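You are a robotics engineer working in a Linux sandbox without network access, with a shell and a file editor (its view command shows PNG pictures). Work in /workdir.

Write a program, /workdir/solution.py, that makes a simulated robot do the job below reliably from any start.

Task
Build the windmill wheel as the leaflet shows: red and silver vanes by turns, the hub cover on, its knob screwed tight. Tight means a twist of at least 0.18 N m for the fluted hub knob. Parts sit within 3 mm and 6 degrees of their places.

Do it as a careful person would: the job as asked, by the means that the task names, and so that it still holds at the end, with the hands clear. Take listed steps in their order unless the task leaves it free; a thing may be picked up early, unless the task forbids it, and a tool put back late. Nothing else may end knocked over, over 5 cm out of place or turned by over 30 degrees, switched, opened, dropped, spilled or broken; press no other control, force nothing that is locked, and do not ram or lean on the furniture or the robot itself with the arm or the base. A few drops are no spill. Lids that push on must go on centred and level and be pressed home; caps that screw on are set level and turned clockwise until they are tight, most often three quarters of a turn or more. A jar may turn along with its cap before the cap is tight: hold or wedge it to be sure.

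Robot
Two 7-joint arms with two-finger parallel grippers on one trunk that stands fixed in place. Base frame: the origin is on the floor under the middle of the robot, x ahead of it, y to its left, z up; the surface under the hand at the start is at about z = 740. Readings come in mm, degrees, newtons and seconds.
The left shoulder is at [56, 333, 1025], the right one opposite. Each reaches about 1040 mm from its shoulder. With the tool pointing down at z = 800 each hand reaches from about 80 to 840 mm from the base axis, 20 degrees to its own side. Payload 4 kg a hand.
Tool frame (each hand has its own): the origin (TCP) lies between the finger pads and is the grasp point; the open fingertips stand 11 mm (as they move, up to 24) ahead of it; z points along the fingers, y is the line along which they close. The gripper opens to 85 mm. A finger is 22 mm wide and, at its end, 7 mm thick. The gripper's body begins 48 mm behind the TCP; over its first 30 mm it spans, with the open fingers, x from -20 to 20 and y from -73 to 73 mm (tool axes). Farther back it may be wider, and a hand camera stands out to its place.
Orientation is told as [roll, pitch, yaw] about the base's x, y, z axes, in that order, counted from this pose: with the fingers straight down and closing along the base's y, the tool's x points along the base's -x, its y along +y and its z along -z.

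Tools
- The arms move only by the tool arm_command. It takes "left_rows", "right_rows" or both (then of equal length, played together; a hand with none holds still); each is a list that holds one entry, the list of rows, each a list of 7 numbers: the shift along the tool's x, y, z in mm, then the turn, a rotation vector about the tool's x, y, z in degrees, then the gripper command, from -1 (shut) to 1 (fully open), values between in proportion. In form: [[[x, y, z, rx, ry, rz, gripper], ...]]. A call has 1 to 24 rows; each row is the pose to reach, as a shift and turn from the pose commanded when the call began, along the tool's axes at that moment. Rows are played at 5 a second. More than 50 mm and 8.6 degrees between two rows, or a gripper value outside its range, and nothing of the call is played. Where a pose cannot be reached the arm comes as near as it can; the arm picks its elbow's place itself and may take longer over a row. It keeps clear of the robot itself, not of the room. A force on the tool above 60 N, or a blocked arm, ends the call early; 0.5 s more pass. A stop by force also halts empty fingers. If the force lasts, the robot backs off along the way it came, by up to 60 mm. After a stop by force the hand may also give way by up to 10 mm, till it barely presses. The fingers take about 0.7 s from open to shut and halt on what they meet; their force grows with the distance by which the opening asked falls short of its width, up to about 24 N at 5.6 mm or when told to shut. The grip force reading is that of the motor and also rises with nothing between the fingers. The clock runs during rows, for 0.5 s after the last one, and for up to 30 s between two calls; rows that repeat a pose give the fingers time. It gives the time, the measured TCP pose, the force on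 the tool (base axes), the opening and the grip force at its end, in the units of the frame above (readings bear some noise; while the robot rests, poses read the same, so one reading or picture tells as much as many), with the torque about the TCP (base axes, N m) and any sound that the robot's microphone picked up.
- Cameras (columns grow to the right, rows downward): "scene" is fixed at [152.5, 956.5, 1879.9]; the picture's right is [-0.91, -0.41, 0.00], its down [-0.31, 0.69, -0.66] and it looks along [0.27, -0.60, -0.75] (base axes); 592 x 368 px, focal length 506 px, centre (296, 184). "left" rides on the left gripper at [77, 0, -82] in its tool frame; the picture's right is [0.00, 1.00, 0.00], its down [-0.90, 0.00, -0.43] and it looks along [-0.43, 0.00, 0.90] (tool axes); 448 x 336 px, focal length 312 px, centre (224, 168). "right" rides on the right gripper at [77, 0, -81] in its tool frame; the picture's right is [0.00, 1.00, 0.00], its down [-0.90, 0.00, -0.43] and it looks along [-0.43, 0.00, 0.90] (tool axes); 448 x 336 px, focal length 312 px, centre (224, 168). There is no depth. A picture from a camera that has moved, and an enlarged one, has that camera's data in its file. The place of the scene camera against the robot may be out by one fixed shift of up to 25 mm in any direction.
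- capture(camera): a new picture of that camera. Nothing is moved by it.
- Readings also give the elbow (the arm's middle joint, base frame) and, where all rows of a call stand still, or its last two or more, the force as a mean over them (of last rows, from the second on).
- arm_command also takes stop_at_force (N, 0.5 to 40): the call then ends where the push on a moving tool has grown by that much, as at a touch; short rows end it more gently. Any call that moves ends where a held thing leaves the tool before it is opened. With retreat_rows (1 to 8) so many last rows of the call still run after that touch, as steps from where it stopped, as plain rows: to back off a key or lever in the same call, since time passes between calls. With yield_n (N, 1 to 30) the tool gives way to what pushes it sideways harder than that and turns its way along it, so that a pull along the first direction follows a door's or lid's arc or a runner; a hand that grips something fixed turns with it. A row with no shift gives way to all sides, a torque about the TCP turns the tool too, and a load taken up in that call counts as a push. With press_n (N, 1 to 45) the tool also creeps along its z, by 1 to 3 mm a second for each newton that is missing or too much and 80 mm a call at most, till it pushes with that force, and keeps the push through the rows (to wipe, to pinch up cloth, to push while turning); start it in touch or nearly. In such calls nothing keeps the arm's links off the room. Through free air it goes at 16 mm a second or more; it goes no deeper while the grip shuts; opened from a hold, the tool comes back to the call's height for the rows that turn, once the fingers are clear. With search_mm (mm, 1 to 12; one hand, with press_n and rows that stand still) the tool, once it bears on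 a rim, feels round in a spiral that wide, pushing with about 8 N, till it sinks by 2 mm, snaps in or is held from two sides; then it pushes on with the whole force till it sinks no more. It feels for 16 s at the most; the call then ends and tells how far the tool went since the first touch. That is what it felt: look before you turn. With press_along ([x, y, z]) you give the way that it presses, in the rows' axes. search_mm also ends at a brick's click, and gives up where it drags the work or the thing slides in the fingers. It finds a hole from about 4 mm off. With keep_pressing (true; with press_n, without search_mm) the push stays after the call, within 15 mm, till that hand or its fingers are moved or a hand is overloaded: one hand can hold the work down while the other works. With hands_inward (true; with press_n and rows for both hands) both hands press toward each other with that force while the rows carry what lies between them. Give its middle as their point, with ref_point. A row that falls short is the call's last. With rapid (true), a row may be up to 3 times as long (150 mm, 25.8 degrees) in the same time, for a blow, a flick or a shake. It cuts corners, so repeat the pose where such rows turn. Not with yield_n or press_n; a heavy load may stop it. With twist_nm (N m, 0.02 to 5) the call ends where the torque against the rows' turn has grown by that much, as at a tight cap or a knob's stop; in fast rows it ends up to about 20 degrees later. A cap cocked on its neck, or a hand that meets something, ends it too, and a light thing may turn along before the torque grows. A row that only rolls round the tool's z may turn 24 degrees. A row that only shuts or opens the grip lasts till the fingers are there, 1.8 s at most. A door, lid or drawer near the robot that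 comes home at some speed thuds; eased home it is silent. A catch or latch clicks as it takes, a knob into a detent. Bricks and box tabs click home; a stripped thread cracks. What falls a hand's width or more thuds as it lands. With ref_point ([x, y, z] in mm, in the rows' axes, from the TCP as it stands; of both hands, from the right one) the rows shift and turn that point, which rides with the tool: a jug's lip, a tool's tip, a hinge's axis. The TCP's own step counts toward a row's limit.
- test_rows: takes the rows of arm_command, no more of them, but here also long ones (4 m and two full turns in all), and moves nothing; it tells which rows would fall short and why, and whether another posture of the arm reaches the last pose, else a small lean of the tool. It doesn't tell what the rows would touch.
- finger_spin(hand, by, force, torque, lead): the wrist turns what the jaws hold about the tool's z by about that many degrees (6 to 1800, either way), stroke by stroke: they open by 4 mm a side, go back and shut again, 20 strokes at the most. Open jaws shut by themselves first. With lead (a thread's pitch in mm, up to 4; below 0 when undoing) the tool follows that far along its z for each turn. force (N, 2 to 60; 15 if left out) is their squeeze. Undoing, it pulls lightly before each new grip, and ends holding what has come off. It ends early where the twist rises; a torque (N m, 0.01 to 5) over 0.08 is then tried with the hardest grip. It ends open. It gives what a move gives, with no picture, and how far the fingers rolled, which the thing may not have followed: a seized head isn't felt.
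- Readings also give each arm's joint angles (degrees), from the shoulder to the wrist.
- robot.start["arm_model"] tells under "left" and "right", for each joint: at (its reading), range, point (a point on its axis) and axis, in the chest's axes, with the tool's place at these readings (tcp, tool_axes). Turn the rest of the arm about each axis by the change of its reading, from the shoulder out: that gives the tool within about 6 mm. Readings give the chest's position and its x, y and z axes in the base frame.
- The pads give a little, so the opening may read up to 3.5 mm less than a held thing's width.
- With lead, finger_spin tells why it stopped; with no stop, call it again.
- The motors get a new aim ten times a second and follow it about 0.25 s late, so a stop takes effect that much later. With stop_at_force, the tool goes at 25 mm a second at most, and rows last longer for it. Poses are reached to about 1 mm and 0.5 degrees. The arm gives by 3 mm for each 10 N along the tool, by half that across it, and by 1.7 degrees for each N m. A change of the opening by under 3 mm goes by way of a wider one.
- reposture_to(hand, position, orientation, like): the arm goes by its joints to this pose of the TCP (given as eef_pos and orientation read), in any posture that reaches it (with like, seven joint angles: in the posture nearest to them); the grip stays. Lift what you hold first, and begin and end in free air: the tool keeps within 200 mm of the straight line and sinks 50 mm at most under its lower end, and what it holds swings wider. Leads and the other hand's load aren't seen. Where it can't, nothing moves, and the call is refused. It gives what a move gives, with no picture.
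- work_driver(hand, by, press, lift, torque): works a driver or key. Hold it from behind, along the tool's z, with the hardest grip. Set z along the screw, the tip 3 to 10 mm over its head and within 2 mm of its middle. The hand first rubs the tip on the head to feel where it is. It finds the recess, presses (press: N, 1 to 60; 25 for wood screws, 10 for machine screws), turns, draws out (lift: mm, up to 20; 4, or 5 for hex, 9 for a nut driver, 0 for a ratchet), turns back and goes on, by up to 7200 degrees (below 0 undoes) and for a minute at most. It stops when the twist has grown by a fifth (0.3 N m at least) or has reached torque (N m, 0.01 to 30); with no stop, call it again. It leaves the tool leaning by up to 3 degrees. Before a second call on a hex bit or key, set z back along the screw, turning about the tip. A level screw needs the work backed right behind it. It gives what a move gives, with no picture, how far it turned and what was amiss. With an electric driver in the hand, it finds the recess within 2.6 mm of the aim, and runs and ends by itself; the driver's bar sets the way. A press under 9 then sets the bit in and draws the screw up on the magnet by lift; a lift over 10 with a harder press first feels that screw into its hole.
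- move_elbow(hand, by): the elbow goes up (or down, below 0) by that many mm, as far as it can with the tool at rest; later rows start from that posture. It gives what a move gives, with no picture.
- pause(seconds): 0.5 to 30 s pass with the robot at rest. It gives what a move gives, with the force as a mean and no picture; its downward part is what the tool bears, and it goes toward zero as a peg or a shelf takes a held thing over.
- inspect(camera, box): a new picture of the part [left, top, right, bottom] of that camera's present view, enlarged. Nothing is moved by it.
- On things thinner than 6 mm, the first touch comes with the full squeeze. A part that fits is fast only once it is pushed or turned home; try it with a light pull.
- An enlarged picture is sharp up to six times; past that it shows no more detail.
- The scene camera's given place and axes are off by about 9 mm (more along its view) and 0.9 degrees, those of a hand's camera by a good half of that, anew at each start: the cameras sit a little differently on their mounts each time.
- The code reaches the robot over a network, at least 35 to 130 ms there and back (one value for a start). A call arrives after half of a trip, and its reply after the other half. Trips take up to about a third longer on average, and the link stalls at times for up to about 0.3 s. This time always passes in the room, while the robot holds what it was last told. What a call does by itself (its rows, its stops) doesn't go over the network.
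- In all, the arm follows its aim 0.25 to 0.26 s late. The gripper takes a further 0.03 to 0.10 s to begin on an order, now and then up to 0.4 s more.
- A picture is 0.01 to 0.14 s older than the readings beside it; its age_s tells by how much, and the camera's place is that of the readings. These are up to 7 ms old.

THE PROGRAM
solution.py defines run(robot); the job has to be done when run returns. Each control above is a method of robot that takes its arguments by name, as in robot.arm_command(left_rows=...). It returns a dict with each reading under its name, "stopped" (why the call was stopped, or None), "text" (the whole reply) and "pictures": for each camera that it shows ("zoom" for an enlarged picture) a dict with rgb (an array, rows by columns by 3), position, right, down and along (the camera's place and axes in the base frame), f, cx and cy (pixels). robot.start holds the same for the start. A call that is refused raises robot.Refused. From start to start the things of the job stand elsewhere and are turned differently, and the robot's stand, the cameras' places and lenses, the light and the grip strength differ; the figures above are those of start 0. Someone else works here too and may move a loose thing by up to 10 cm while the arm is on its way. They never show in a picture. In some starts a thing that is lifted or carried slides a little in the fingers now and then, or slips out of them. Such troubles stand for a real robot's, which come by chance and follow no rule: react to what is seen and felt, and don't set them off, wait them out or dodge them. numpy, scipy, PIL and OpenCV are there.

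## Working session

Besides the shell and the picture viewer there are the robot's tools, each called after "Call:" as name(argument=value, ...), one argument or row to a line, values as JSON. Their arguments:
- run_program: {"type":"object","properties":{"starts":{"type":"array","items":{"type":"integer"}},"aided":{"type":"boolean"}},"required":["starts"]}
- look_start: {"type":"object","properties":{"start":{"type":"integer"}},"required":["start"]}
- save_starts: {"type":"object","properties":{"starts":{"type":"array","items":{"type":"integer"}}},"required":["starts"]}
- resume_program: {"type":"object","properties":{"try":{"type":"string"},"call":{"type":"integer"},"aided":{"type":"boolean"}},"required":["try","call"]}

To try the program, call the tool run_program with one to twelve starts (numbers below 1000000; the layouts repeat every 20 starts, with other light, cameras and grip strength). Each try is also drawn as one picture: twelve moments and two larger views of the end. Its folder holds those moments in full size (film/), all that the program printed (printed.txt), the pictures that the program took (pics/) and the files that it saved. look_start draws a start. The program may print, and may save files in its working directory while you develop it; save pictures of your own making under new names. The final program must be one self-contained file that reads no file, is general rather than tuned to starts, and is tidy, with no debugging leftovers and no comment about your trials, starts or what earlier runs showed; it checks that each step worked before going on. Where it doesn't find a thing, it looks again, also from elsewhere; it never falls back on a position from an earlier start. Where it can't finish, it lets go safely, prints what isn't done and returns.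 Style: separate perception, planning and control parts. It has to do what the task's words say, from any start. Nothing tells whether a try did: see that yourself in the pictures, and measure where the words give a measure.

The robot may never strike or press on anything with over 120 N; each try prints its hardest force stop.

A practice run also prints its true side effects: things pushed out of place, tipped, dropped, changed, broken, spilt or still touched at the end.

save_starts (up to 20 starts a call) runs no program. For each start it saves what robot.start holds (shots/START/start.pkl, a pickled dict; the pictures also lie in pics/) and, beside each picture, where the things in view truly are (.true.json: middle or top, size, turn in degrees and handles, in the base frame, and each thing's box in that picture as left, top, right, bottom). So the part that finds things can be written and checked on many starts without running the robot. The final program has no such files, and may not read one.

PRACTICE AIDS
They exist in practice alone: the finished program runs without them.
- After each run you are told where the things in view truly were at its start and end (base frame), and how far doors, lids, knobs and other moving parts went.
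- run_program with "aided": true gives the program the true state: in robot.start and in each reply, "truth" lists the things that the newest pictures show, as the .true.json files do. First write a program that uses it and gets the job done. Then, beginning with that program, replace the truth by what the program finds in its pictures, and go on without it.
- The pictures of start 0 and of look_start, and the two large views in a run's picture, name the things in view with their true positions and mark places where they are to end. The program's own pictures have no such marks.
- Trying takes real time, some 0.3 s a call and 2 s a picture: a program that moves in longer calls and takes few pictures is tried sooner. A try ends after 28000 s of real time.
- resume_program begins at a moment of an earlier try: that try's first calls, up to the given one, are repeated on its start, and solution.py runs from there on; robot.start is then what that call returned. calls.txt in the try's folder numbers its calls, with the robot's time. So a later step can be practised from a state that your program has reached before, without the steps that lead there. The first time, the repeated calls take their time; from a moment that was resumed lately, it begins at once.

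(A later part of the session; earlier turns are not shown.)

```bash
cd /workdir && cat src/4_planning.py src/5_control.py
```

```text
# =============================================================================
# Planning
# =============================================================================

SIDES = {"left": 1, "right": -1}
SHOULDERS = {side: np.array([60, 330 * sign, 1025]) for side, sign in SIDES.items()}
UPPER_ARM, FOREARM, WRIST_TO_TCP = 420.8, 314.4, 309.5
CAMERA_PLACE, CAMERA_TILT = np.array([77, 0, -82]), 25.5
ARM_GAP = 160  # between the middle lines of the two arms
CLEAR_HEIGHT = TABLE + STUD_TOP + 10  # whatever travels stays above this
SAG_ROOM = 33  # so much lower, there is nothing to meet but the stud and the leaflet

# How a part is gripped: its width there, the openings for taking it and for
# letting it go, and where the fingertips lie in the part's frame.
Grip = namedtuple("Grip", "width taking leaving tips")
GRIPS = {SILVER_VANE: Grip(14, 30, 20, (-1.5, 0, 12)), RED_VANE: Grip(14, 30, 20, (-1.5, 0, 12)),
         COVER: Grip(33, 52, 46, (0, 0, 7)), KNOB: Grip(32, 48, 46, (0, 0, 10))}

Choice = namedtuple("Choice", "cost tool part")
NO_CHOICE = Choice(np.inf, None, None)
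# `hold` is the tool in the part's frame. Without a seat, the part is only to be
# laid down at a better place.
Transfer = namedtuple("Transfer", "side part hold seat")
# `grip` and `rest` are the two tools in the wheel's frame.
Screwing = namedtuple("Screwing", "turner grip stroke holder rest")


def other_side(side):
    return "left" if side == "right" else "right"


def tool_pose(position, facing, lean=(0, 0, 0)):
    """Fingers down with the camera toward `facing`, then leant by a rotation vector."""
    return shift(*position) @ turn(lean) @ turn(facing * Z) @ turn(180 * X)


def lean_of(tool):
    return swing(-Z, tool[:3, 2])


def facing_of(tool):
    return yaw_of(turn(-lean_of(tool)) @ tool)


def twist_of(side, tool):
    """How far the camera is turned from facing away from the shoulder."""
    return wrap(facing_of(tool) - bearing(wrist_of(side, tool)))


def wrist_of(side, tool):
    """Where the wrist is, counted from the shoulder."""
    return apply(tool, -WRIST_TO_TCP * Z) - SHOULDERS[side]


def forearm_axes(wrist):
    """The directions along the forearm and to its underside, with the elbow up."""
    span, outward = norm(wrist), unit(wrist * (1, 1, 0))
    cosine = (FOREARM ** 2 + span ** 2 - UPPER_ARM ** 2) / (2 * FOREARM * span)
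    slope = np.arcsin(wrist[2] / span) - np.arccos(np.clip(cosine, -1, 1))
    return np.cos(slope) * outward + np.sin(slope) * Z, np.sin(slope) * outward - np.cos(slope) * Z


def arm_line(side, tool):
    """Points along the arm from the shoulder to the gripper, with the elbow up."""
    wrist = wrist_of(side, tool)
    joints = [0 * Z, wrist - FOREARM * forearm_axes(wrist)[0], wrist, wrist + 150 * tool[:3, 2]]
    return SHOULDERS[side] + np.linspace(joints[:-1], joints[1:], 10).reshape(-1, 3)


def strain(side, tool):
    """How near a pose brings the arm to its limits, elbow up; infinite beyond them."""
    axis, wrist = tool[:3, 2], wrist_of(side, tool)
    span = norm(wrist)
    if not 280 < span < 724 or norm(wrist[:2]) < 130:
        return np.inf
    forearm, underside = forearm_axes(wrist)
    bend, roll = angle_between(forearm, axis), abs(bearing(forearm @ tool[:3, :3]))
    if axis @ underside < 0.15 or bend > 112 or roll > 168:
        return np.inf
    return max(span - 695, 0) / 20 + max(roll - 140, 0) / 40 + max(30 - bend, 0) / 20


def swivel_of(side, tool, elbow):
    """How far the elbow has swung away from its highest place."""
    wrist = wrist_of(side, tool)
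    return angle_between(np.cross(wrist, elbow - SHOULDERS[side]), np.cross(wrist, Z))


def rest_pose(side):
    return tool_pose((400, 520 * SIDES[side], 960), 0)


def overhead_pose(spot, height, facing):
    """The tool pose that has the camera look straight down on a spot."""
    tool = tool_pose((spot[0], spot[1], TABLE + height), facing) @ turn(CAMERA_TILT * Y)
    return tool @ shift(*-CAMERA_PLACE)


def lowest_point(things):
    return min(thing.points[:, 2].min() for thing in things)


def is_free(things, obstacles, margin=1.0):
    """Whether nothing touches; the leaflet and the other hand are given a wider berth."""
    return not any(thing.touches(other, 12 if other.shape.name in ("leaflet", "hand") else margin)
                   for thing in things for other in obstacles)


def plan_look(scene, spot, height, sides=SIDES, facing=None):
    """The arm and the pose for a picture from above, or None."""
    options = []
    for side, angle in itertools.product(sides, range(-180, 180, 30)):
        tool = overhead_pose(spot, height, angle)
        wanted = -90 * SIDES[side] if facing is None else facing
        cost = strain(side, tool) + abs(wrap(angle - wanted)) / 180 - spot[1] * SIDES[side] / 500
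        if cost < np.inf and is_free([Thing(hand_shape(85), tool)], scene.things()):
            options.append((cost, side, tool))
    return min(options, key=lambda option: option[0])[1:] if options else None


def calibration_poses(side, wheel):
    """Poses that show the wheel from near and far, from three sides and off their own axis."""
    for twist, height, offset in ((-80, 150, 35), (0, 190, -10), (90, 250, 40)):
        centre = place(wheel.pose)
        ahead = bearing(centre - SHOULDERS[side])
        facing = ahead + twist * SIDES[side]
        upright = tool_pose(centre + height * Z + offset * heading(facing), facing)
        leant = (turn_about(centre, lean * heading(ahead - 90)) @ upright for lean in range(0, 36, 3))
        yield from itertools.islice((tool for tool in leant if strain(side, tool) < 0.5), 1)


def pitched_grasp(tips, facing, pitch, width):
    """The tool, pitched about its closing line, with the fingertips' low corner level with `tips`."""
    tool = tool_pose(np.add(tips, 11 * abs(np.sin(np.radians(pitch))) * Z), facing)
    return tool @ turn(pitch * Y) @ shift(0, 0, -fingertip(width))


@lru_cache(maxsize=None)
def holds(shape):
    """The ways to hold a part: the arm, the tool in the part's frame, and how awkward that is."""
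    grip = GRIPS[shape]
    facings = (0, 180) if shape in VANES else (0,)
    pitches = (0, 10, -10, 20, -20, 28, -28) if shape in VANES else (0, 12, 24, 36, -12)
    return [(side, pitched_grasp(grip.tips, facing, pitch, grip.width), (pitch / 20) ** 2 + facing / 60)
            for side, facing, pitch in itertools.product(SIDES, facings, pitches)]


def settled_in_fingers(shape, pose):
    """A part's pose in the tool frame once the pads have squared and centred it."""
    tips = apply(pose, GRIPS[shape].tips)
    across = unit(np.cross(pose[:3, 2], X)) if shape not in VANES else pose[:3, 1]
    squared = turn_about(tips, swing(across, np.sign(across[1]) * Y)) @ pose
    return shift(0, -tips[1], 0) @ squared


def sagged(load):
    """A held part, in the tool frame, as it would hang after a bad slide in the fingers."""
    slide = shift(0, 0, 8) @ turn(-0.62 * load.middle[0] * Y)
    return Thing(load.shape, PINCH @ slide @ inv(PINCH) @ load.pose)


def equivalents(shape, pose):
    return [pose @ turn(yaw * Z) for yaw in np.arange(0, 360, shape.period or 22.5)]


def best_choice(side, choices, opening, obstacles):
    """The cheapest choice that the arm reaches from above and that leaves the hand room."""
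    rated = [choice._replace(cost=choice.cost + max(strain(side, choice.tool), strain(side, raised(choice.tool, 85))))
             for choice in choices]
    for choice in sorted(rated, key=lambda choice: choice.cost):
        if choice.cost < np.inf and is_free([Thing(hand_shape(opening), choice.tool)], obstacles):
            return choice
    return NO_CHOICE


def taking_pose(shape, tool):
    """The pose, raised as far as needed to keep the fingertips off a tray's rim."""
    if shape is COVER:
        return tool
    fingers = Thing(hand_shape(GRIPS[shape].taking, False), tool)
    return raised(tool, np.clip(TRAY_RIM + 1.5 - lowest_point([fingers]), 0, 4.5))


def taking_choice(scene, side, part, hold):
    """Where the reach asks for it, the pads may meet a vane askew; it rights itself in them."""
    tips = GRIPS[part.shape].tips
    skews = (0, 6, -6, 12, -12, 20, -20) if part.shape in VANES else (0,)
    choices = [Choice((skew / 7) ** 2 + lift, raised(pose @ turn_about(tips, skew * X) @ hold, lift), pose)
               for pose in equivalents(part.shape, part.pose) for skew in skews for lift in (0, 4)]
    if part.shape not in VANES:
        choices = [c._replace(cost=c.cost + abs(twist_of(side, c.tool)) / 500) for c in choices]
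    return best_choice(side, choices, GRIPS[part.shape].taking, scene.things(part))


def leaving_choice(side, shape, hold, goal, obstacles):
    choices = [Choice(abs(twist_of(side, pose @ hold)) / 500, pose @ hold, pose)
               for pose in equivalents(shape, goal)]
    return best_choice(side, choices, GRIPS[shape].leaving, obstacles)


def leaving_costs(scene, seat):
    """For each way to hold the seat's part, how awkward it is to bring it home so."""
    obstacles = [thing for thing in scene.things() if thing not in scene.loose]
    return np.array([cost + leaving_choice(side, seat.shape, hold, scene.pose_of(seat), obstacles).cost
                     for side, hold, cost in holds(seat.shape)])


def in_the_way(scene, part):
    """Whether a loose part lies on the wheel or where a blade is to come."""
    blades = [Thing(seat.shape, scene.pose_of(seat)) for shape in VANES for seat in scene.open_seats(shape)]
    return (norm(part.points[:, :2] - scene.wheel.pose[:2, 3], axis=1).min() < RING_MIDDLE
            or not is_free([part], blades))


def plan_transfer(scene, shape):
    """Shares out the loose parts of one shape among their seats and picks the next to move."""
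    parts, seats = scene.lying(shape), scene.open_seats(shape)
    blockers = [part for part in scene.loose if in_the_way(scene, part)]
    takes = {part: [taking_choice(scene, side, part, hold) for side, hold, _ in holds(part.shape)]
             for part in parts + blockers}

    def transfer(part, seat, extra_costs):
        k = np.argmin([take.cost + extra for take, extra in zip(takes[part], extra_costs)])
        side, hold, _ = holds(part.shape)[k]
        if takes[part][k].cost + extra_costs[k] < np.inf:
            return Transfer(side, part, hold, seat)
        return transfer(part, None, [cost for _, _, cost in holds(part.shape)]) if seat else None

    leaves = np.array([leaving_costs(scene, seat) for seat in seats])
    costs = np.array([[take.cost for take in takes[part]] for part in parts])[:, None] + leaves
    pairs = zip(*linear_sum_assignment(np.minimum(costs.min(2), 40)))
    options = [transfer(parts[i], seats[j], leaves[j]) for i, j in pairs if parts[i] in blockers
               or is_free([Thing(shape, scene.pose_of(seats[j]))], blockers)]
    options += [transfer(part, None, [cost for _, _, cost in holds(part.shape)])
                for part in blockers if part not in parts]
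    return max(filter(None, options), default=None,
               key=lambda option: (option.part in blockers, bool(option.seat), option.part.middle[2]))


def plan_resting(scene, side, part, hold):
    """The tool pose that leaves a held part on bare table, where it can be taken home from."""
    shape, obstacles = part.shape, scene.things()
    costs = np.min([leaving_costs(scene, seat) for seat in scene.open_seats(shape)], axis=0)
    onward = [holds(shape)[k] for k in costs.argsort()[:3]]
    table = Delaunay(np.vstack([scene.landmarks, scene.wheel.points])[:, :2])
    spots = grid(np.arange(*TABLE_DEPTH, 20), np.arange(*TABLE_WIDTH, 20), [TABLE])
    spots = sorted(spots[table.find_simplex(spots[:, :2]) >= 0], key=lambda spot: norm(spot - part.middle))
    for spot, yaw in itertools.product(spots, range(0, 360, 30) if shape in VANES else [0]):
        laid = Thing(shape, level_pose(spot, yaw))
        if (scene.is_bare(laid.points) and (table.find_simplex(laid.points[:, :2]) >= 0).all()
                and is_free([laid], obstacles, 25)):
            choice = leaving_choice(side, shape, hold, laid.pose, obstacles)
            if choice.cost < 1 and any(taking_choice(scene, next_side, laid, next_hold).cost < 1
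                                       for next_side, next_hold, _ in onward):
                return choice.tool
    return None


def viewing_pose(scene, side, tool, thing, aside):
    """A pose like the tool's, above the clear height, that shows all of a thing from close by."""
    hand = hand_shape(85)
    centred = make_pose(thing.middle, tool[:3, :3]) @ shift(-15, 0, -75)
    for share, way in itertools.product((1, 0.6, 0.3, 0), (1, -1, 0)):
        pose = blend(raised(tool, 40), centred, share) @ shift(0, way * aside, 0)
        pose = raised(pose, max(CLEAR_HEIGHT + 15 - lowest_point([Thing(hand, pose)]), 0))
        if strain(side, pose) < np.inf and is_free([Thing(hand, pose)], scene.things()):
            break
    return pose


def ring_rests():
    """Tool poses in the wheel's frame with the shut fingertips on the ring between two vanes."""
    for facing, lean in itertools.product((0, 90, 180, 270), (18, 26, 36, 46)):
        tool = tool_pose((0, 0, 0), facing, lean * Y)
        tips = Thing(hand_shape(0, False), tool).points
        lowest = tips[tips[:, 2] < tips[:, 2].min() + 0.1].mean(0)
        for gap in np.arange(22.5, 360, 45):
            yield turn(gap * Z) @ shift(*((RING_MIDDLE, 0, RING_TOP) - lowest)) @ tool


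def knob_sweeps():
    """Ways to turn the knob: how awkward each is, its stroke, and its poses in the wheel's frame."""
    tips = np.add(GRIPS[KNOB].tips, KNOB_SEAT * Z)
    for pitch, stroke in itertools.product((0, 12, 24, 36), (135, 90, 45)):
        for facing in range(0, 360, 15):
            grip = pitched_grasp(tips, facing, pitch, GRIPS[KNOB].width)
            yield pitch / 8 + 270 / stroke, stroke, [turn(-angle * Z) @ grip for angle in
                                                     np.arange(0, stroke + 1, 22.5)]


def plan_screwing(scene, failed):
    """One hand turns the knob while the other rests on the ring, unlike in the failed plans."""
    wheel, options = scene.wheel.pose, []
    for turner, (cost, stroke, sweep) in itertools.product(SIDES, knob_sweeps()):
        sweep = wheel @ sweep
        cost += (abs(twist_of(turner, sweep[len(sweep) // 2])) / 90
                 + max(strain(turner, raised(tool, lift)) for tool in sweep for lift in (0, 50))
                 + sum((plan.turner, plan.stroke) == (turner, stroke) for plan in failed))
        options += [(cost, turner, stroke, sweep)] if cost < np.inf else []
    rests = [Choice(norm(lean_of(rest)) / 40 + sum(distance(rest, plan.rest) < 30 for plan in failed),
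                    wheel @ rest, None) for rest in ring_rests()]
    for _, turner, stroke, sweep in sorted(options, key=lambda option: option[0]):
        holder = other_side(turner)
        hands = [Thing(hand_shape(GRIPS[KNOB].leaving + 14), tool)
                 for tool in (*sweep, raised(sweep[0], 50))]
        arm = KDTree(np.vstack([arm_line(turner, hand.pose) for hand in hands]))
        apart = [rest._replace(cost=rest.cost + SIDES[turner] * (rest.tool - wheel)[1, 3] / 100)
                 for rest in rests if arm.query(arm_line(holder, rest.tool))[0].min() > ARM_GAP]
        rest = best_choice(holder, apart, 0, [*hands, *scene.things(scene.wheel)])
        if rest is not NO_CHOICE and is_free(hands, scene.things(scene.seats[-1])):
            return Screwing(turner, inv(wheel) @ sweep[0], stroke, holder, inv(wheel) @ rest.tool)
    return None


def in_rows(path, step=40.0, turn_step=7.5):
    """Poses along a path, given as a function from 0 to 1, that are close enough to be rows."""
    marks = [path(share) for share in np.linspace(0, 1, 9)]
    rate = max(max(distance(a, b) / step, turn_between(a, b) / turn_step) for a, b in zip(marks, marks[1:]))
    count = max(int(np.ceil(8 * rate)), 1)
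    return [path((k + 1) / count) for k in range(count)]


def plan_route(side, start, goal, wrist_roll, bodies, obstacles):
    """Rows through free air that keep the wrist within its range, or None.

    `bodies` are the hand and its load in the tool frame. Where the straight way
    is blocked, the route bows up and toward the robot.
    """
    first_twist = wrist_roll + wrap(twist_of(side, start) - wrist_roll)
    ends = np.array([[*place(tool), *lean_of(tool), twist]
                     for tool, twist in ((start, first_twist), (goal, twist_of(side, goal)))])

    def path(share, bow):
        state = ends[0] + share * (ends[1] - ends[0])
        position = state[:3] + bow * np.sin(np.pi * share)
        return tool_pose(position, state[6] - twist_of(side, tool_pose(position, 0, state[3:6])), state[3:6])

    def placed(tool):
        return [Thing(body.shape, tool @ body.pose) for body in bodies]

    obstacles = [thing for thing in obstacles if is_free(placed(start) + placed(goal), [thing], 5)]
    for up, back in ((0, 0), (20, 0), (40, 0), (60, 0), (20, 60), (40, 120), (100, 180)):
        route = partial(path, bow=up * Z - back * X)
        if all(is_free(placed(tool), obstacles, 4) for tool in in_rows(route, 14)):
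            return in_rows(route)
    return None

# =============================================================================
# Control
# =============================================================================

ROWS_PER_CALL = 23
REST_JOINTS = [-25, 16, 5, 104, 0, 60, 30]


class Setback(Exception):
    """A step did not work and has used up so many tries; things near `where` may have moved."""

    def __init__(self, message, where=None, tries=1):
        super().__init__(message)
        self.where, self.tries = where, tries


class Link:
    """The robot and its latest readings."""

    def __init__(self, robot):
        self.robot = robot
        self.readings = dict(robot.start)

    def call(self, control, **arguments):
        try:
            reply = getattr(self.robot, control)(**arguments)
        except self.robot.Refused as refusal:
            raise Setback(f"{control} was refused: {refusal}") from refusal
        self.readings.update(reply)
        return reply


class Arm:
    """One arm with its gripper and its camera."""

    def __init__(self, link, side):
        self.link, self.side = link, side
        self.aim = self.pose  # the commanded pose, from which rows count
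        self.opening = 85.0
        self.mount = np.eye(4)  # from the camera's reported pose to its true one
        self.load = None  # the held part, in the tool frame

    def reading(self, name):
        return np.asarray(self.link.readings[f"{self.side}_{name}"], float)

    @property
    def pose(self):
        axes = Rotation.from_euler("xyz", self.reading("orientation"), degrees=True).as_matrix()
        return make_pose(self.reading("eef_pos"), axes @ np.diag([-1, 1, -1]))

    @property
    def width(self):
        return float(self.reading("gripper_width"))

    def weigh_load(self):
        self.play([self.aim] * 6)
        return -self.reading("mean force")[2]

    def carried(self):
        return [Thing(self.load.shape, self.pose @ self.load.pose)] if self.load else []

    def bodies(self):
        hand = Thing(hand_shape(round(max(self.width, self.opening))), np.eye(4))
        return [hand, self.load, sagged(self.load)] if self.load else [hand]

    def look(self):
        picture = self.link.call("capture", camera=self.side)["pictures"][self.side]
        return View(picture, self.mount, Thing(hand_shape(round(self.width), False), self.pose))

    def play(self, poses, **options):
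        """Plays poses as rows. Returns whether the arm was stopped on the way."""
        gripper = float(np.clip(self.opening / 42.5 - 1, -1, 1))
        for first in range(0, len(poses), ROWS_PER_CALL):
            batch = poses[first:first + ROWS_PER_CALL]
            rows = [[*place(step).tolist(), *rotation_vector(step).tolist(), gripper]
                    for step in inv(self.aim) @ batch]
            reply = self.link.call("arm_command", **{f"{self.side}_rows": [rows]}, **options)
            self.aim = batch[-1]
            short = "out of reach" in reply["text"] and self.is_astray()
            if short or reply["stopped"]:
                self.aim = self.pose
            self.check_load()
            if short:
                raise Setback(f"the {self.side} hand fell short of its aim")
            if reply["stopped"]:
                return True
        return False

    def is_astray(self):
        return distance(self.aim, self.pose) > 2.5 or turn_between(self.aim, self.pose) > 1.5

    def check_load(self):
        if self.load and self.width < GRIPS[self.load.shape].width - 5:
            name, self.load = self.load.shape.name, None
            raise Setback(f"the {name} has left the {self.side} hand", place(self.pose))

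    def follow(self, poses):
        """Goes through free air and comes to rest."""
        if self.play([*poses, poses[-1]]):
            raise Setback(f"the {self.side} arm was stopped: {self.link.readings['stopped']}")
        self.aim = blend(self.aim, self.pose, 1 if self.is_astray() else 0.3)

    def line_to(self, goal, step):
        start = self.aim
        return in_rows(lambda share: blend(start, goal, share), step)

    def move(self, goal, step=20):
        self.follow(self.line_to(goal, step))

    def mend_posture(self):
        """Restores the posture that the plans count on: no joint turned over, the elbow up."""
        joints = self.reading("joint angles")
        if not self.load and (np.abs(joints[[0, 2, 4]]).max() > 95 or joints[5] < 0):
            with suppress(Setback):
                self.rise(TABLE + 200)
            self.link.call("reposture_to", hand=self.side, orientation=[0, 0, 180], like=REST_JOINTS,
                           position=place(raised(rest_pose(self.side), 90)).tolist())
            self.aim = self.pose
        if swivel_of(self.side, self.pose, self.reading("elbow")) > 45:
            self.link.call("move_elbow", hand=self.side, by=200)
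            self.aim = self.pose

    def travel(self, goal, obstacles):
        self.mend_posture()
        wrist_roll = -SIDES[self.side] * self.reading("joint angles")[6]
        rows = plan_route(self.side, self.aim, goal, wrist_roll, self.bodies(), obstacles)
        if not rows:
            raise Setback(f"the {self.side} hand finds no free way")
        self.follow(rows)

    def feel_toward(self, goal, force, step=4):
        """Goes slowly until something pushes back. Returns whether something did."""
        start, way = self.aim, place(goal) - place(self.aim)
        touched = self.play([*self.line_to(goal, step), goal], stop_at_force=force)
        if touched and "on the row's line" in self.link.readings["stopped"]:
            self.aim = blend(start, goal, (place(self.pose) - place(start)) @ way / (way @ way))
        return touched

    def press(self, poses, force, **options):
        """Plays rows while pushing straight down."""
        down = (self.aim[:3, :3].T @ -Z).tolist()
        stopped = self.play(poses, press_n=force, press_along=down, **options)
        if not stopped:
            give = 1 + 0.3 * force
            self.aim = raised(self.aim, (self.pose - self.aim)[2, 3] - give)
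        return stopped

    def wiggle_in(self):
        """Feels round for the opening under the held part and pushes it in."""
        self.press([self.aim] * 10, 10, search_mm=3)
        self.aim = self.pose

    def set_opening(self, opening):
        self.opening = opening
        self.play([self.aim])

    def let_go(self):
        opening, self.load = GRIPS[self.load.shape].leaving, None
        self.set_opening(opening)

    def set_down(self):
        """Lowers the load until it bears on something and lets go. Returns it as it then lies."""
        self.feel_toward(raised(self.aim, TABLE - 3 - lowest_point(self.carried())), 3, step=5)
        part, = self.carried()
        self.let_go()
        return part

    def clear_pose(self, tool, height=CLEAR_HEIGHT):
        """The pose, raised until the hand and its load are above a height."""
        placed = [Thing(body.shape, tool @ body.pose) for body in self.bodies()]
        lowest = min(lowest_point(placed[:2]), lowest_point(placed) + SAG_ROOM)
        return raised(tool, max(height - lowest, 0))

    def rise(self, height=CLEAR_HEIGHT):
        goal = self.clear_pose(self.aim, height)
        if distance(goal, self.aim) > 3:
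            self.move(goal, 12)

    def wind_up(self, poses, axis, enough):
        """Turns clockwise about a vertical axis, step by step. Returns the most twist met.

        Single readings are noisy, so three in a row are averaged.
        """
        twists, most = [0, 0], 0
        for pose in poses:
            self.play([pose])
            lever = (place(self.pose) - axis) / 1000
            torque = self.reading("torque") + np.cross(lever, self.reading("contact_force"))
            twists.append(torque[2])
            most = max(most, np.mean(twists[-3:]))
            if most >= enough:
                break
        return most
```

```bash
cd /workdir && cat src/6_job.py; cat dev/hook.py; cat dev/x_drop.py; cat dev/build.sh
```

```text
# =============================================================================
# The job
# =============================================================================

TRIES = 10  # setbacks that one step may have
SURVEY_HEIGHT = 450
HEAVIEST = 1.2  # no part weighs that much by itself
# The knob needs 0.18 N m. It is turned to FIRM; where the fingers slip before that, TIGHT will do.
TIGHT, FIRM = 0.24, 0.36


class Job:
    def __init__(self, robot):
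        link = Link(robot)
        self.arms = {side: Arm(link, side) for side in SIDES}
        self.scene = Scene()
        self.hint = None  # where a part was last known before it went missing
        self.screwing_plans = []  # those tried so far

    def steps(self):
        """The leaflet's steps in their order, between getting ready and the last check."""
        vanes = [f"{shape.name} {number}" for shape in VANES for number in (1, 2, 3, 4)]
        return [("finding the wheel frame", self.find_frame),
                *((f"setting up the {side} camera", partial(self.set_up_camera, side))
                  for side in SIDES),
                ("finding the parts", self.survey),
                *((name, partial(self.mount_parts, count)) for count, name in enumerate(vanes, 1)),
                ("checking the vanes", self.check_vanes),
                ("the hub cover", partial(self.mount_parts, 9)),
                ("setting the knob on", partial(self.mount_parts, 10)),
                ("screwing the knob tight", self.screw_knob),
                ("the last check", self.check_wheel)]

    def attempt(self, step):
        tries_left = TRIES
        while tries_left > 0:
            try:
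                step()
                return True
            except Setback as setback:
                print("Setback:", setback)
                tries_left -= setback.tries
                if setback.where is not None:
                    self.hint = setback.where
                    self.scene.forget_near(setback.where)
                self.free_hands()
        return False

    # ---- moving about

    def send(self, side, goal):
        """Sends one arm to a pose, with the other one out of its way."""
        self.park(other_side(side))
        arm = self.arms[side]
        arm.rise()
        arm.travel(goal, self.scene.things())
        return arm

    def park(self, side):
        arm = self.arms[side]
        if distance(arm.pose, rest_pose(side)) > 10:
            arm.rise()
            arm.travel(rest_pose(side), self.scene.things())

    def free_hands(self):
        """Sets down what is still held and lifts both hands clear."""
        for arm in self.arms.values():
            with suppress(Setback):
                if arm.load:
                    self.lay_down(arm)
            with suppress(Setback):
                if arm.load:
                    arm.set_down()
                elif arm.opening < arm.width - 3:
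                    arm.set_opening(arm.width + 8)
                arm.rise()

    def withdraw(self):
        for side in SIDES:
            with suppress(Setback):
                self.park(side)

    # ---- looking

    def view_from(self, side, pose):
        self.arms[side].rise()
        self.arms[side].opening = 85
        return self.send(side, pose).look()

    def close_view(self, side, tool, thing, aside=0):
        return self.view_from(side, viewing_pose(self.scene, side, tool, thing, aside))

    def overhead_views(self, spots, height=SURVEY_HEIGHT, **wishes):
        for spot in spots:
            if plan := plan_look(self.scene, spot, height, **wishes):
                yield self.view_from(*plan)

    def around_wheel(self, xs, ys):
        return place(self.scene.wheel.pose) + grid(xs, ys, [0])

    def find_frame(self):
        spots = [(600, 0), (600, 200), (600, -200), (450, 0), (700, 0)]
        for view in self.overhead_views(spots):
            if sighting := find_wheel(view, WHEEL, UNCALIBRATED):
                yaw = wrap(yaw_of(sighting.pose), WHEEL.period)
                self.scene.wheel = Thing(WHEEL, level_pose((*sighting.pose[:2, 3], TABLE), yaw))
                behind = self.overhead_views(self.around_wheel([130], [0, 120, -120]))
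                self.note_leaflet(itertools.chain([view], behind))
                return
        raise Setback("the wheel frame is not to be seen")

    def note_leaflet(self, views):
        if sighting := next(filter(None, map(find_leaflet, views)), None):
            self.scene.leaflet = Thing(LEAFLET, sighting.pose)

    def set_up_camera(self, side):
        wheel = self.scene.wheel
        views, poses, mount = [], [], np.eye(4)
        overhead = self.overhead_views(self.around_wheel([0], [0]), sides=[side])
        near = (self.view_from(side, tool) for tool in calibration_poses(side, wheel))
        for view in itertools.chain(overhead, near):
            view.pose = view.reported @ mount
            if sighting := find_wheel(view, WHEEL, UNCALIBRATED):
                views.append(view)
                poses.append(turned_like(sighting.pose, wheel.pose, WHEEL.period))
                mount, wheel.pose, error = calibrate(views, poses)
        if len(views) < 3 or error > 0.5:
            raise Setback(f"the {side} camera's pictures of the wheel frame do not agree")
        self.arms[side].mount = mount
        views[0].pose = views[0].reported @ mount
        self.note_leaflet(views[:1])

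    def survey(self):
        for view in self.overhead_views(self.around_wheel([0], [-330, 0, 260, 470])):
            self.scene.take_in(view)

    def look_for(self, shape):
        """Looks for a missing part: first where it was lost, then all over the table."""
        near, self.hint = [] if self.hint is None else [self.hint], None
        everywhere = self.around_wheel([-70, 110], [-400, -200, 0, 200, 400, 550])
        for view in itertools.chain(self.overhead_views(near, 380), self.overhead_views(near, 300, facing=0),
                                    self.overhead_views(sorted(everywhere, key=lambda spot: spot[1]), 380, facing=0)):
            self.scene.take_in(view, lost=shape)
            if not self.scene.is_missing(shape):
                return
        if not self.scene.lying(shape):
            raise Setback(f"a {shape.name} is not to be found")

    def follow_wheel(self, view, in_front=()):
        if not self.scene.track_wheel(view, in_front):
            raise Setback("the wheel frame is not seen where it was")

    def regain_wheel(self):
        views = self.overhead_views(self.around_wheel([-20], [0, 120, -120]))
        if self.scene.wheel_lost and not any(map(self.scene.locate_wheel, views)):
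            raise Setback("the wheel frame is not to be found")

    # ---- taking and placing

    def mount_parts(self, count):
        """Mounts parts in the leaflet's order until so many sit in the wheel."""
        while len(self.scene.filled_seats()) < count:
            transfer = self.choose_transfer(next(filter(self.scene.open_seats, PARTS)))
            arm = self.arms[transfer.side]
            self.take(arm, transfer.part, self.reach_for(arm, transfer.part, transfer.hold))
            if not transfer.seat:
                raise Setback(f"the {transfer.part.shape.name} first has to lie elsewhere")
            self.insert(arm, transfer.seat)
            seated = Thing(transfer.seat.shape, self.scene.pose_of(transfer.seat))
            self.check_seats([transfer.seat], self.close_view(arm.side, arm.pose, seated))

    def choose_transfer(self, shape):
        if self.scene.is_missing(shape):
            self.look_for(shape)
        self.regain_wheel()
        if transfer := plan_transfer(self.scene, shape):
            return transfer
        raise Setback(f"no {shape.name} can be gripped", self.scene.lying(shape)[0].middle)

    def reach_for(self, arm, part, hold):
        """Measures the part from two places on the way to it. Returns the pose that grips it."""
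        def grasp(*views):
            if views and not self.scene.track_part(views, part):
                raise Setback(f"the {part.shape.name} does not lie where it was seen before")
            choice = taking_choice(self.scene, arm.side, part, hold)
            if choice is NO_CHOICE:
                raise Setback(f"the {part.shape.name} cannot be gripped as planned")
            return choice.tool

        self.hint = part.middle
        first = self.close_view(arm.side, grasp(), part, aside=35)
        arm.opening = GRIPS[part.shape].taking + 16
        arm.move(raised(grasp(first), 32))
        return taking_pose(part.shape, grasp(first, arm.look()))

    def take(self, arm, part, tool):
        shape, grip = part.shape, GRIPS[part.shape]
        arm.opening = grip.taking
        arm.move(raised(tool, 24))
        if arm.feel_toward(tool, 5) and distance(arm.pose, tool) > 3:
            raise Setback(f"the fingers met something above the {shape.name}", part.middle)
        arm.set_opening(0)
        if abs(arm.width - grip.width) > 3:
            raise Setback(f"the fingers shut to {arm.width:.0f} mm at the {shape.name}", part.middle)
        self.scene.lift_off(part)
        arm.load = Thing(shape, settled_in_fingers(shape, inv(arm.pose) @ part.pose))
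        arm.rise()
        if all(arm.weigh_load() > HEAVIEST for _ in range(2)):
            arm.set_down()
            raise Setback(f"the {shape.name} is caught on something", part.middle, tries=4)

    def lay_down(self, arm):
        arm.rise()
        tool = plan_resting(self.scene, arm.side, *arm.carried(), inv(arm.load.pose))
        if tool is None:
            raise Setback(f"there is no bare place for the {arm.load.shape.name}")
        self.scene.loose.append(self.send(arm.side, arm.clear_pose(tool)).set_down())

    def line_up(self, arm, seat):
        """Holds the part over its seat and measures both. Returns the tool pose that seats it."""
        scene, load = self.scene, arm.load
        for _ in range(4):
            choice = leaving_choice(arm.side, seat.shape, inv(load.pose), scene.pose_of(seat), scene.things())
            if choice is NO_CHOICE:
                break
            in_seat = inv(scene.pose_of(seat)) @ choice.part
            view = self.send(arm.side, arm.clear_pose(choice.tool)).look()
            measured = measure_load(view, arm.pose, load)
            if measured is None:
                raise Setback(f"the {seat.shape.name} cannot be made out in the fingers")
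            load.pose = measured
            self.follow_wheel(view, arm.carried())
            home = scene.pose_of(seat) @ in_seat @ inv(load.pose)
            if level_distance(arm.pose, home) < 15 and turn_between(arm.pose, home) < 8:
                return home
        raise Setback(f"the {seat.shape.name} cannot be brought over its seat")

    def insert(self, arm, seat):
        def way_left():
            return arm.pose[2, 3] - home[2, 3]

        play = min(seat.entry / 2, 4)
        for _ in range(3):
            home = self.line_up(arm, seat)
            arm.move(raised(home, max(way_left(), seat.entry + 6)))
            if not arm.feel_toward(raised(home, seat.entry + 5), 5, step=5):
                arm.feel_toward(raised(home, -10), 5, step=3)
            if 0.6 * play < way_left() < seat.entry + 4:
                arm.wiggle_in()
            if -7 < way_left() < play:
                arm.let_go()
                seat.filled = True
                arm.rise(CLEAR_HEIGHT + 15)
                return
        raise Setback(f"the {seat.shape.name} does not go home")

    # ---- checking

    def wheel_views(self, *taken):
        """Pictures in which the wheel is measured: first those at hand, then new ones."""
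        yield from filter(self.scene.track_wheel, taken)
        for aside in (0, 70, -70):
            self.regain_wheel()
            views = self.overhead_views(self.around_wheel([-15], [aside]), 360)
            yield from filter(self.scene.track_wheel, views)

    def misplaced(self, seats, *taken):
        """The seats whose parts no picture shows in place."""
        for view in self.wheel_views(*taken):
            seats = [seat for seat in seats if not self.scene.shows_seated(view, seat)]
            if not seats:
                break
        return seats

    def check_seats(self, seats, *taken):
        """Has every part that is not in its seat mounted anew."""
        for seat in (wrong := self.misplaced(seats, *taken)):
            seat.filled = False
        if wrong:
            where = place(self.scene.pose_of(wrong[0]))
            raise Setback(f"a {wrong[0].shape.name} does not sit right", where)

    def check_vanes(self):
        self.mount_parts(8)
        self.check_seats(self.scene.filled_seats())

    def check_wheel(self):
        if wrong := self.misplaced(self.scene.seats):
            raise Setback("not seen in place: " + ", ".join(seat.shape.name for seat in wrong))

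    # ---- the knob

    def screw_knob(self):
        scene = self.scene
        self.regain_wheel()
        plan = plan_screwing(scene, self.screwing_plans)
        if not plan:
            raise Setback("the hands cannot both reach the wheel")
        self.screwing_plans.append(plan)
        turner, holder = self.arms[plan.turner], self.arms[plan.holder]
        rest = scene.wheel.pose @ plan.rest

        def wheel_now():
            self.follow_wheel(turner.look(), [Thing(hand_shape(0), holder.pose)])
            if distance(scene.wheel.pose @ plan.rest, rest) > 8:
                raise Setback("the wheel frame has moved")
            return scene.wheel.pose

        turner.opening, holder.opening = 60, 0
        self.send(plan.turner, raised(scene.wheel.pose @ plan.grip, 50))
        wheel_now()
        holder.travel(raised(rest, 45) @ shift(0, 0, -70), scene.things())
        try:
            holder.move(raised(rest, 35))
            self.hold_frame(holder, wheel_now() @ plan.rest)
            wheel = wheel_now()
            self.tighten(turner, wheel @ plan.grip, place(wheel), plan.stroke)
        finally:
            turner.set_opening(GRIPS[KNOB].leaving)
            turner.rise(CLEAR_HEIGHT + 30)
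            holder.rise(TABLE + 45)
            holder.move(holder.aim @ shift(0, 0, -70))
            self.park(plan.holder)
        scene.seats[-1].offset = shift(0, 0, KNOB_SEAT)
        if self.misplaced(scene.seats[-1:], turner.look()):
            raise Setback("the knob does not sit down on the cover")

    def hold_frame(self, arm, rest):
        arm.move(raised(rest, 25))
        arm.feel_toward(raised(rest, -7), 4)
        if abs(arm.pose[2, 3] - rest[2, 3]) > 4:
            raise Setback("the fingers did not come down on the ring")
        arm.press([arm.aim] * 5, 15, keep_pressing=True)

    def tighten(self, arm, grip, axis, stroke):
        """Turns the knob clockwise, stroke by stroke, until it resists with the twist asked."""
        def arc(start, end, step):
            angles = np.linspace(start, end, int(abs(end - start) / step) + 2)[1:]
            return [turn_about(axis, -angle * Z) @ grip for angle in angles]

        def angle_now():
            return wrap(facing_of(grip) - facing_of(arm.pose))

        arm.opening = GRIPS[KNOB].leaving
        arm.move(raised(grip, 35))
        if arm.feel_toward(grip, 5) and distance(arm.pose, grip) > 3:
            raise Setback("the fingers met something above the knob")
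        free_run, twists = 360 * (THREAD_START - KNOB_SEAT) / THREAD_PITCH, []
        for _ in range(int(1.6 * free_run / stroke)):
            arm.set_opening(0)
            if abs(arm.width - GRIPS[KNOB].width) > 3:
                raise Setback(f"the fingers shut to {arm.width:.0f} mm at the knob")
            if arm.press(arc(0, stroke, 6), 4, twist_nm=0.25):
                twists.append(arm.wind_up(arc(angle_now(), stroke + 5, 3)[:15], axis, FIRM))
                if max(twists) >= (TIGHT if len(twists) > 2 else FIRM):
                    return
            arm.set_opening(GRIPS[KNOB].leaving)
            arm.follow(arc(angle_now(), 0, 7.5))
        raise Setback("the knob does not tighten")


def run(robot):
    job = Job(robot)
    steps = job.steps()
    while steps and job.attempt(steps[0][1]):
        steps.pop(0)
    job.withdraw()
    if steps:
        print("Not done:", "; ".join(name for name, _ in steps))
    else:
        print("The windmill wheel is built and its knob is tight.")


# ---------------- development hook (not part of the final file) ----------------
import pickle, sys, traceback, time as _time
np.set_printoptions(precision=2, suppress=True, linewidth=200, legacy="1.25")
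_S = dict(n=0, calls=0, job=None, truth=None)
_NAMES = {'windmill wheel frame': WHEEL, 'red windmill vane': RED_VANE, 'silver windmill vane': SILVER_VANE,
          'windmill hub cover': COVER, 'fluted hub knob': KNOB, 'windmill leaflet': LEAFLET}
_CENTRE = {WHEEL: (0, 0, 31.4), RED_VANE: (43.9, 0, 12.2), SILVER_VANE: (43.9, 0, 12.2), COVER: (0, 0, 10),
           KNOB: (0, 0, 12), LEAFLET: (96, 0, 132.5)}
def _txt(p): return f'{place(p).round(1)} yaw {yaw_of(p):.1f} tilt {tilt_of(p):.1f}'
def _vs(shape, pose):
    shape = shape if shape in _CENTRE else WHEEL
    c = apply(pose, _CENTRE[shape])
    ts = [t for t in _S['truth'] or [] if _NAMES.get(t['name']) is shape]
    if not ts: return f'{shape.name} {_txt(pose)}'
    t = min(ts, key=lambda t: norm(c - t['centre']))
    dy = wrap(yaw_of(pose) - t['yaw'] - 90 * (shape is LEAFLET), shape.period) if shape.period else 0
    return f"{shape.name} {_txt(pose)} ERR {(c - t['centre']).round(1)} dyaw {dy:.1f} true tilt {t['tilt']}"
def _wrap(owner, name, after):
    old = owner[name] if isinstance(owner, dict) else getattr(owner, name)
    def new(*a, **k):
        r = old(*a, **k); after(r, *a, **k); return r
    owner.__setitem__(name, new) if isinstance(owner, dict) else setattr(owner, name, new)
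def _state():
    j = _S['job']; sc = j.scene
    return dict(wheel=sc.wheel and sc.wheel.pose, leaflet=sc.leaflet and sc.leaflet.pose,
                loose=[(p.shape.name, p.pose) for p in sc.loose], filled=[s.filled for s in sc.seats],
                offsets=[s.offset for s in sc.seats], table=sc.landmarks[::20], bare=np.packbits(sc.bare),
                mounts={s: a.mount for s, a in j.arms.items()}, openings={s: a.opening for s, a in j.arms.items()},
                loads={s: a.load and (a.load.shape.name, a.load.pose) for s, a in j.arms.items()})
def _call(r, link, control, **k):
    _S['calls'] += 1
    if 'truth' in r: _S['truth'] = r['truth']
    f = sys._getframe(2); names = []
    while f and f.f_code.co_name not in ('attempt', 'run'):
        if f.f_code.co_name not in ('new', 'play', 'look', '<genexpr>', 'follow'): names.append(f.f_code.co_name)
        f = f.f_back
    where = '<'.join(names[:3]); R = link.readings
    if control == 'capture':
        side = k['camera']; a = _S['job'].arms[side]
        p = dict(r['pictures'][side]); p['png'] = cv2.imencode('.png', np.asarray(p.pop('rgb'), np.uint8))[1].tobytes()
        pickle.dump(dict(pic=p, side=side, tool=a.pose, width=a.width, truth=r.get('truth'), where=where, call=_S['calls'], **_state()),
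                    open(f"v{_S['n']:03d}.pkl", 'wb'))
        print(f"[{_S['calls']}] view {_S['n']} {side} {where}"); _S['n'] += 1
    elif control == 'arm_command':
        side = 'left' if 'left_rows' in k else 'right'; a = _S['job'].arms[side]
        extra = [l[:150] for l in r['text'].split('\n') if not l.startswith(('left_', 'right_', 'chest', 'time', 'left joints', 'right joints'))]
        print(f"[{_S['calls']}] {R['time']:.0f}s {side[0]} {where} n{len(k[side + '_rows'][0])} {place(a.pose)} f{facing_of(a.pose):.0f} l{norm(lean_of(a.pose)):.0f} w{a.width} F{a.reading('contact_force').round(1)} T{a.reading('torque')[2]} sw{swivel_of(side, a.pose, a.reading('elbow')):.0f} q{a.reading('joint angles').round().astype(int)}", *extra)
    elif control != 'pause': print(f"[{_S['calls']}]", control, k, r['stopped'], [l[:150] for l in r['text'].split('\n') if not l.startswith(('left_', 'right_', 'chest', 'time', 'left joints', 'right joints'))])
_wrap(Link, 'call', _call)
_wrap(Job, 'line_up', lambda r, *a: print('      HOME', place(r)))
_wrap(Job, '__init__', lambda r, j, robot: _S.update(job=j, n=0, calls=0))
_wrap(Scene, 'track_wheel', lambda r, sc, *a, **k: print('      WHEEL', r, _vs(WHEEL, sc.wheel.pose), _S.get('last')))
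_wrap(globals(), 'fit', lambda r, *a, **k: _S.update(last=(round(r.support, 2), r.count)))
_wrap(globals(), 'best_fit', lambda r, *a, **k: print(f'      FIT {sys._getframe(2).f_code.co_name} {r.support:.2f}/{r.count}', _vs(r.shape, r.pose)))
_wrap(Arm, 'weigh_load', lambda r, a: print('      WEIGHT', round(r, 2), a.load.shape.name))
_wrap(Arm, 'wind_up', lambda r, *a: print('      TWIST', round(r, 3)))
_wrap(globals(), 'find_parts', lambda r, *a, **k: [print(f'      SEEN {s.support:.2f}/{s.count}', _vs(s.shape, s.pose)) for s in r])
for _n in ('find_leaflet', 'find_wheel'):
    _wrap(globals(), _n, lambda r, *a, _n=_n, **k: print('      ', _n, r and f'{r.support:.2f}/{r.count} ' + _vs(r.shape, r.pose)))
_wrap(globals(), 'calibrate', lambda r, *a, **k: print('      CAL', place(r[0]), rotation_vector(r[0]), round(r[2], 2), _vs(WHEEL, r[1])))
_run = run
def run(robot):
    t0 = _time.process_time()
    try: _run(robot)
    except Exception: traceback.print_exc(file=sys.stdout)
    print('\n' * 30, ' ' * 2000, file=sys.stdout); print('cpu', round(_time.process_time() - t0), 'views', _S['n'])

_rng = np.random.default_rng(); _dropped = set(); _DROP = globals().get('_DROP', 1.0)
_follow = Arm.follow
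def _f(arm, poses):
    names = [sys._getframe(k).f_code.co_name for k in (1, 2, 3)]
    n = len(_S['job'].scene.filled_seats())
    if arm.load and names == ['travel', 'send', 'line_up'] and n not in _dropped:
        _dropped.add(n)
        if _rng.random() < _DROP:
            k = _rng.integers(0, len(poses) + 1); print('      DROP', arm.load.shape.name, k, len(poses))
            ps = ([*poses, poses[-1], poses[-1], poses[-1]])[:k + 3]
            if len(ps) > 20: arm.play(ps[:-10]); k -= len(ps) - 10; ps = ps[-10:]
            g = (GRIPS[arm.load.shape].width + 6) / 42.5 - 1
            rows = [[*place(s).tolist(), *rotation_vector(s).tolist(), g if i >= k else -1] for i, s in enumerate(inv(arm.aim) @ ps)]
            arm.link.call('arm_command', **{arm.side + '_rows': [rows]}); arm.aim = ps[-1]
            arm.link.call('pause', seconds=1.0)
            T = arm.link.robot.capture(camera='scene')['truth'] + arm.link.robot.capture(camera=arm.side)['truth']
            T = [t for t in T if _NAMES.get(t['name']) is arm.load.shape]
            print('      LANDED', place(arm.pose), sorted({(round(norm(t['centre'] - arm.carried()[0].middle)), tuple(t['centre']), t['tilt']) for t in T})[:2])
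            arm.play([arm.aim])
    _follow(arm, poses)
Arm.follow = _f
#!/bin/bash
cd /workdir
cat src/[1-6]_*.py > solution.py
if [ -n "$1" ]; then cat dev/hook.py >> solution.py; shift; for f in "$@"; do cat $f >> solution.py; done; fi
python -c "import solution" && wc -l solution.py; rm -rf __pycache__
```

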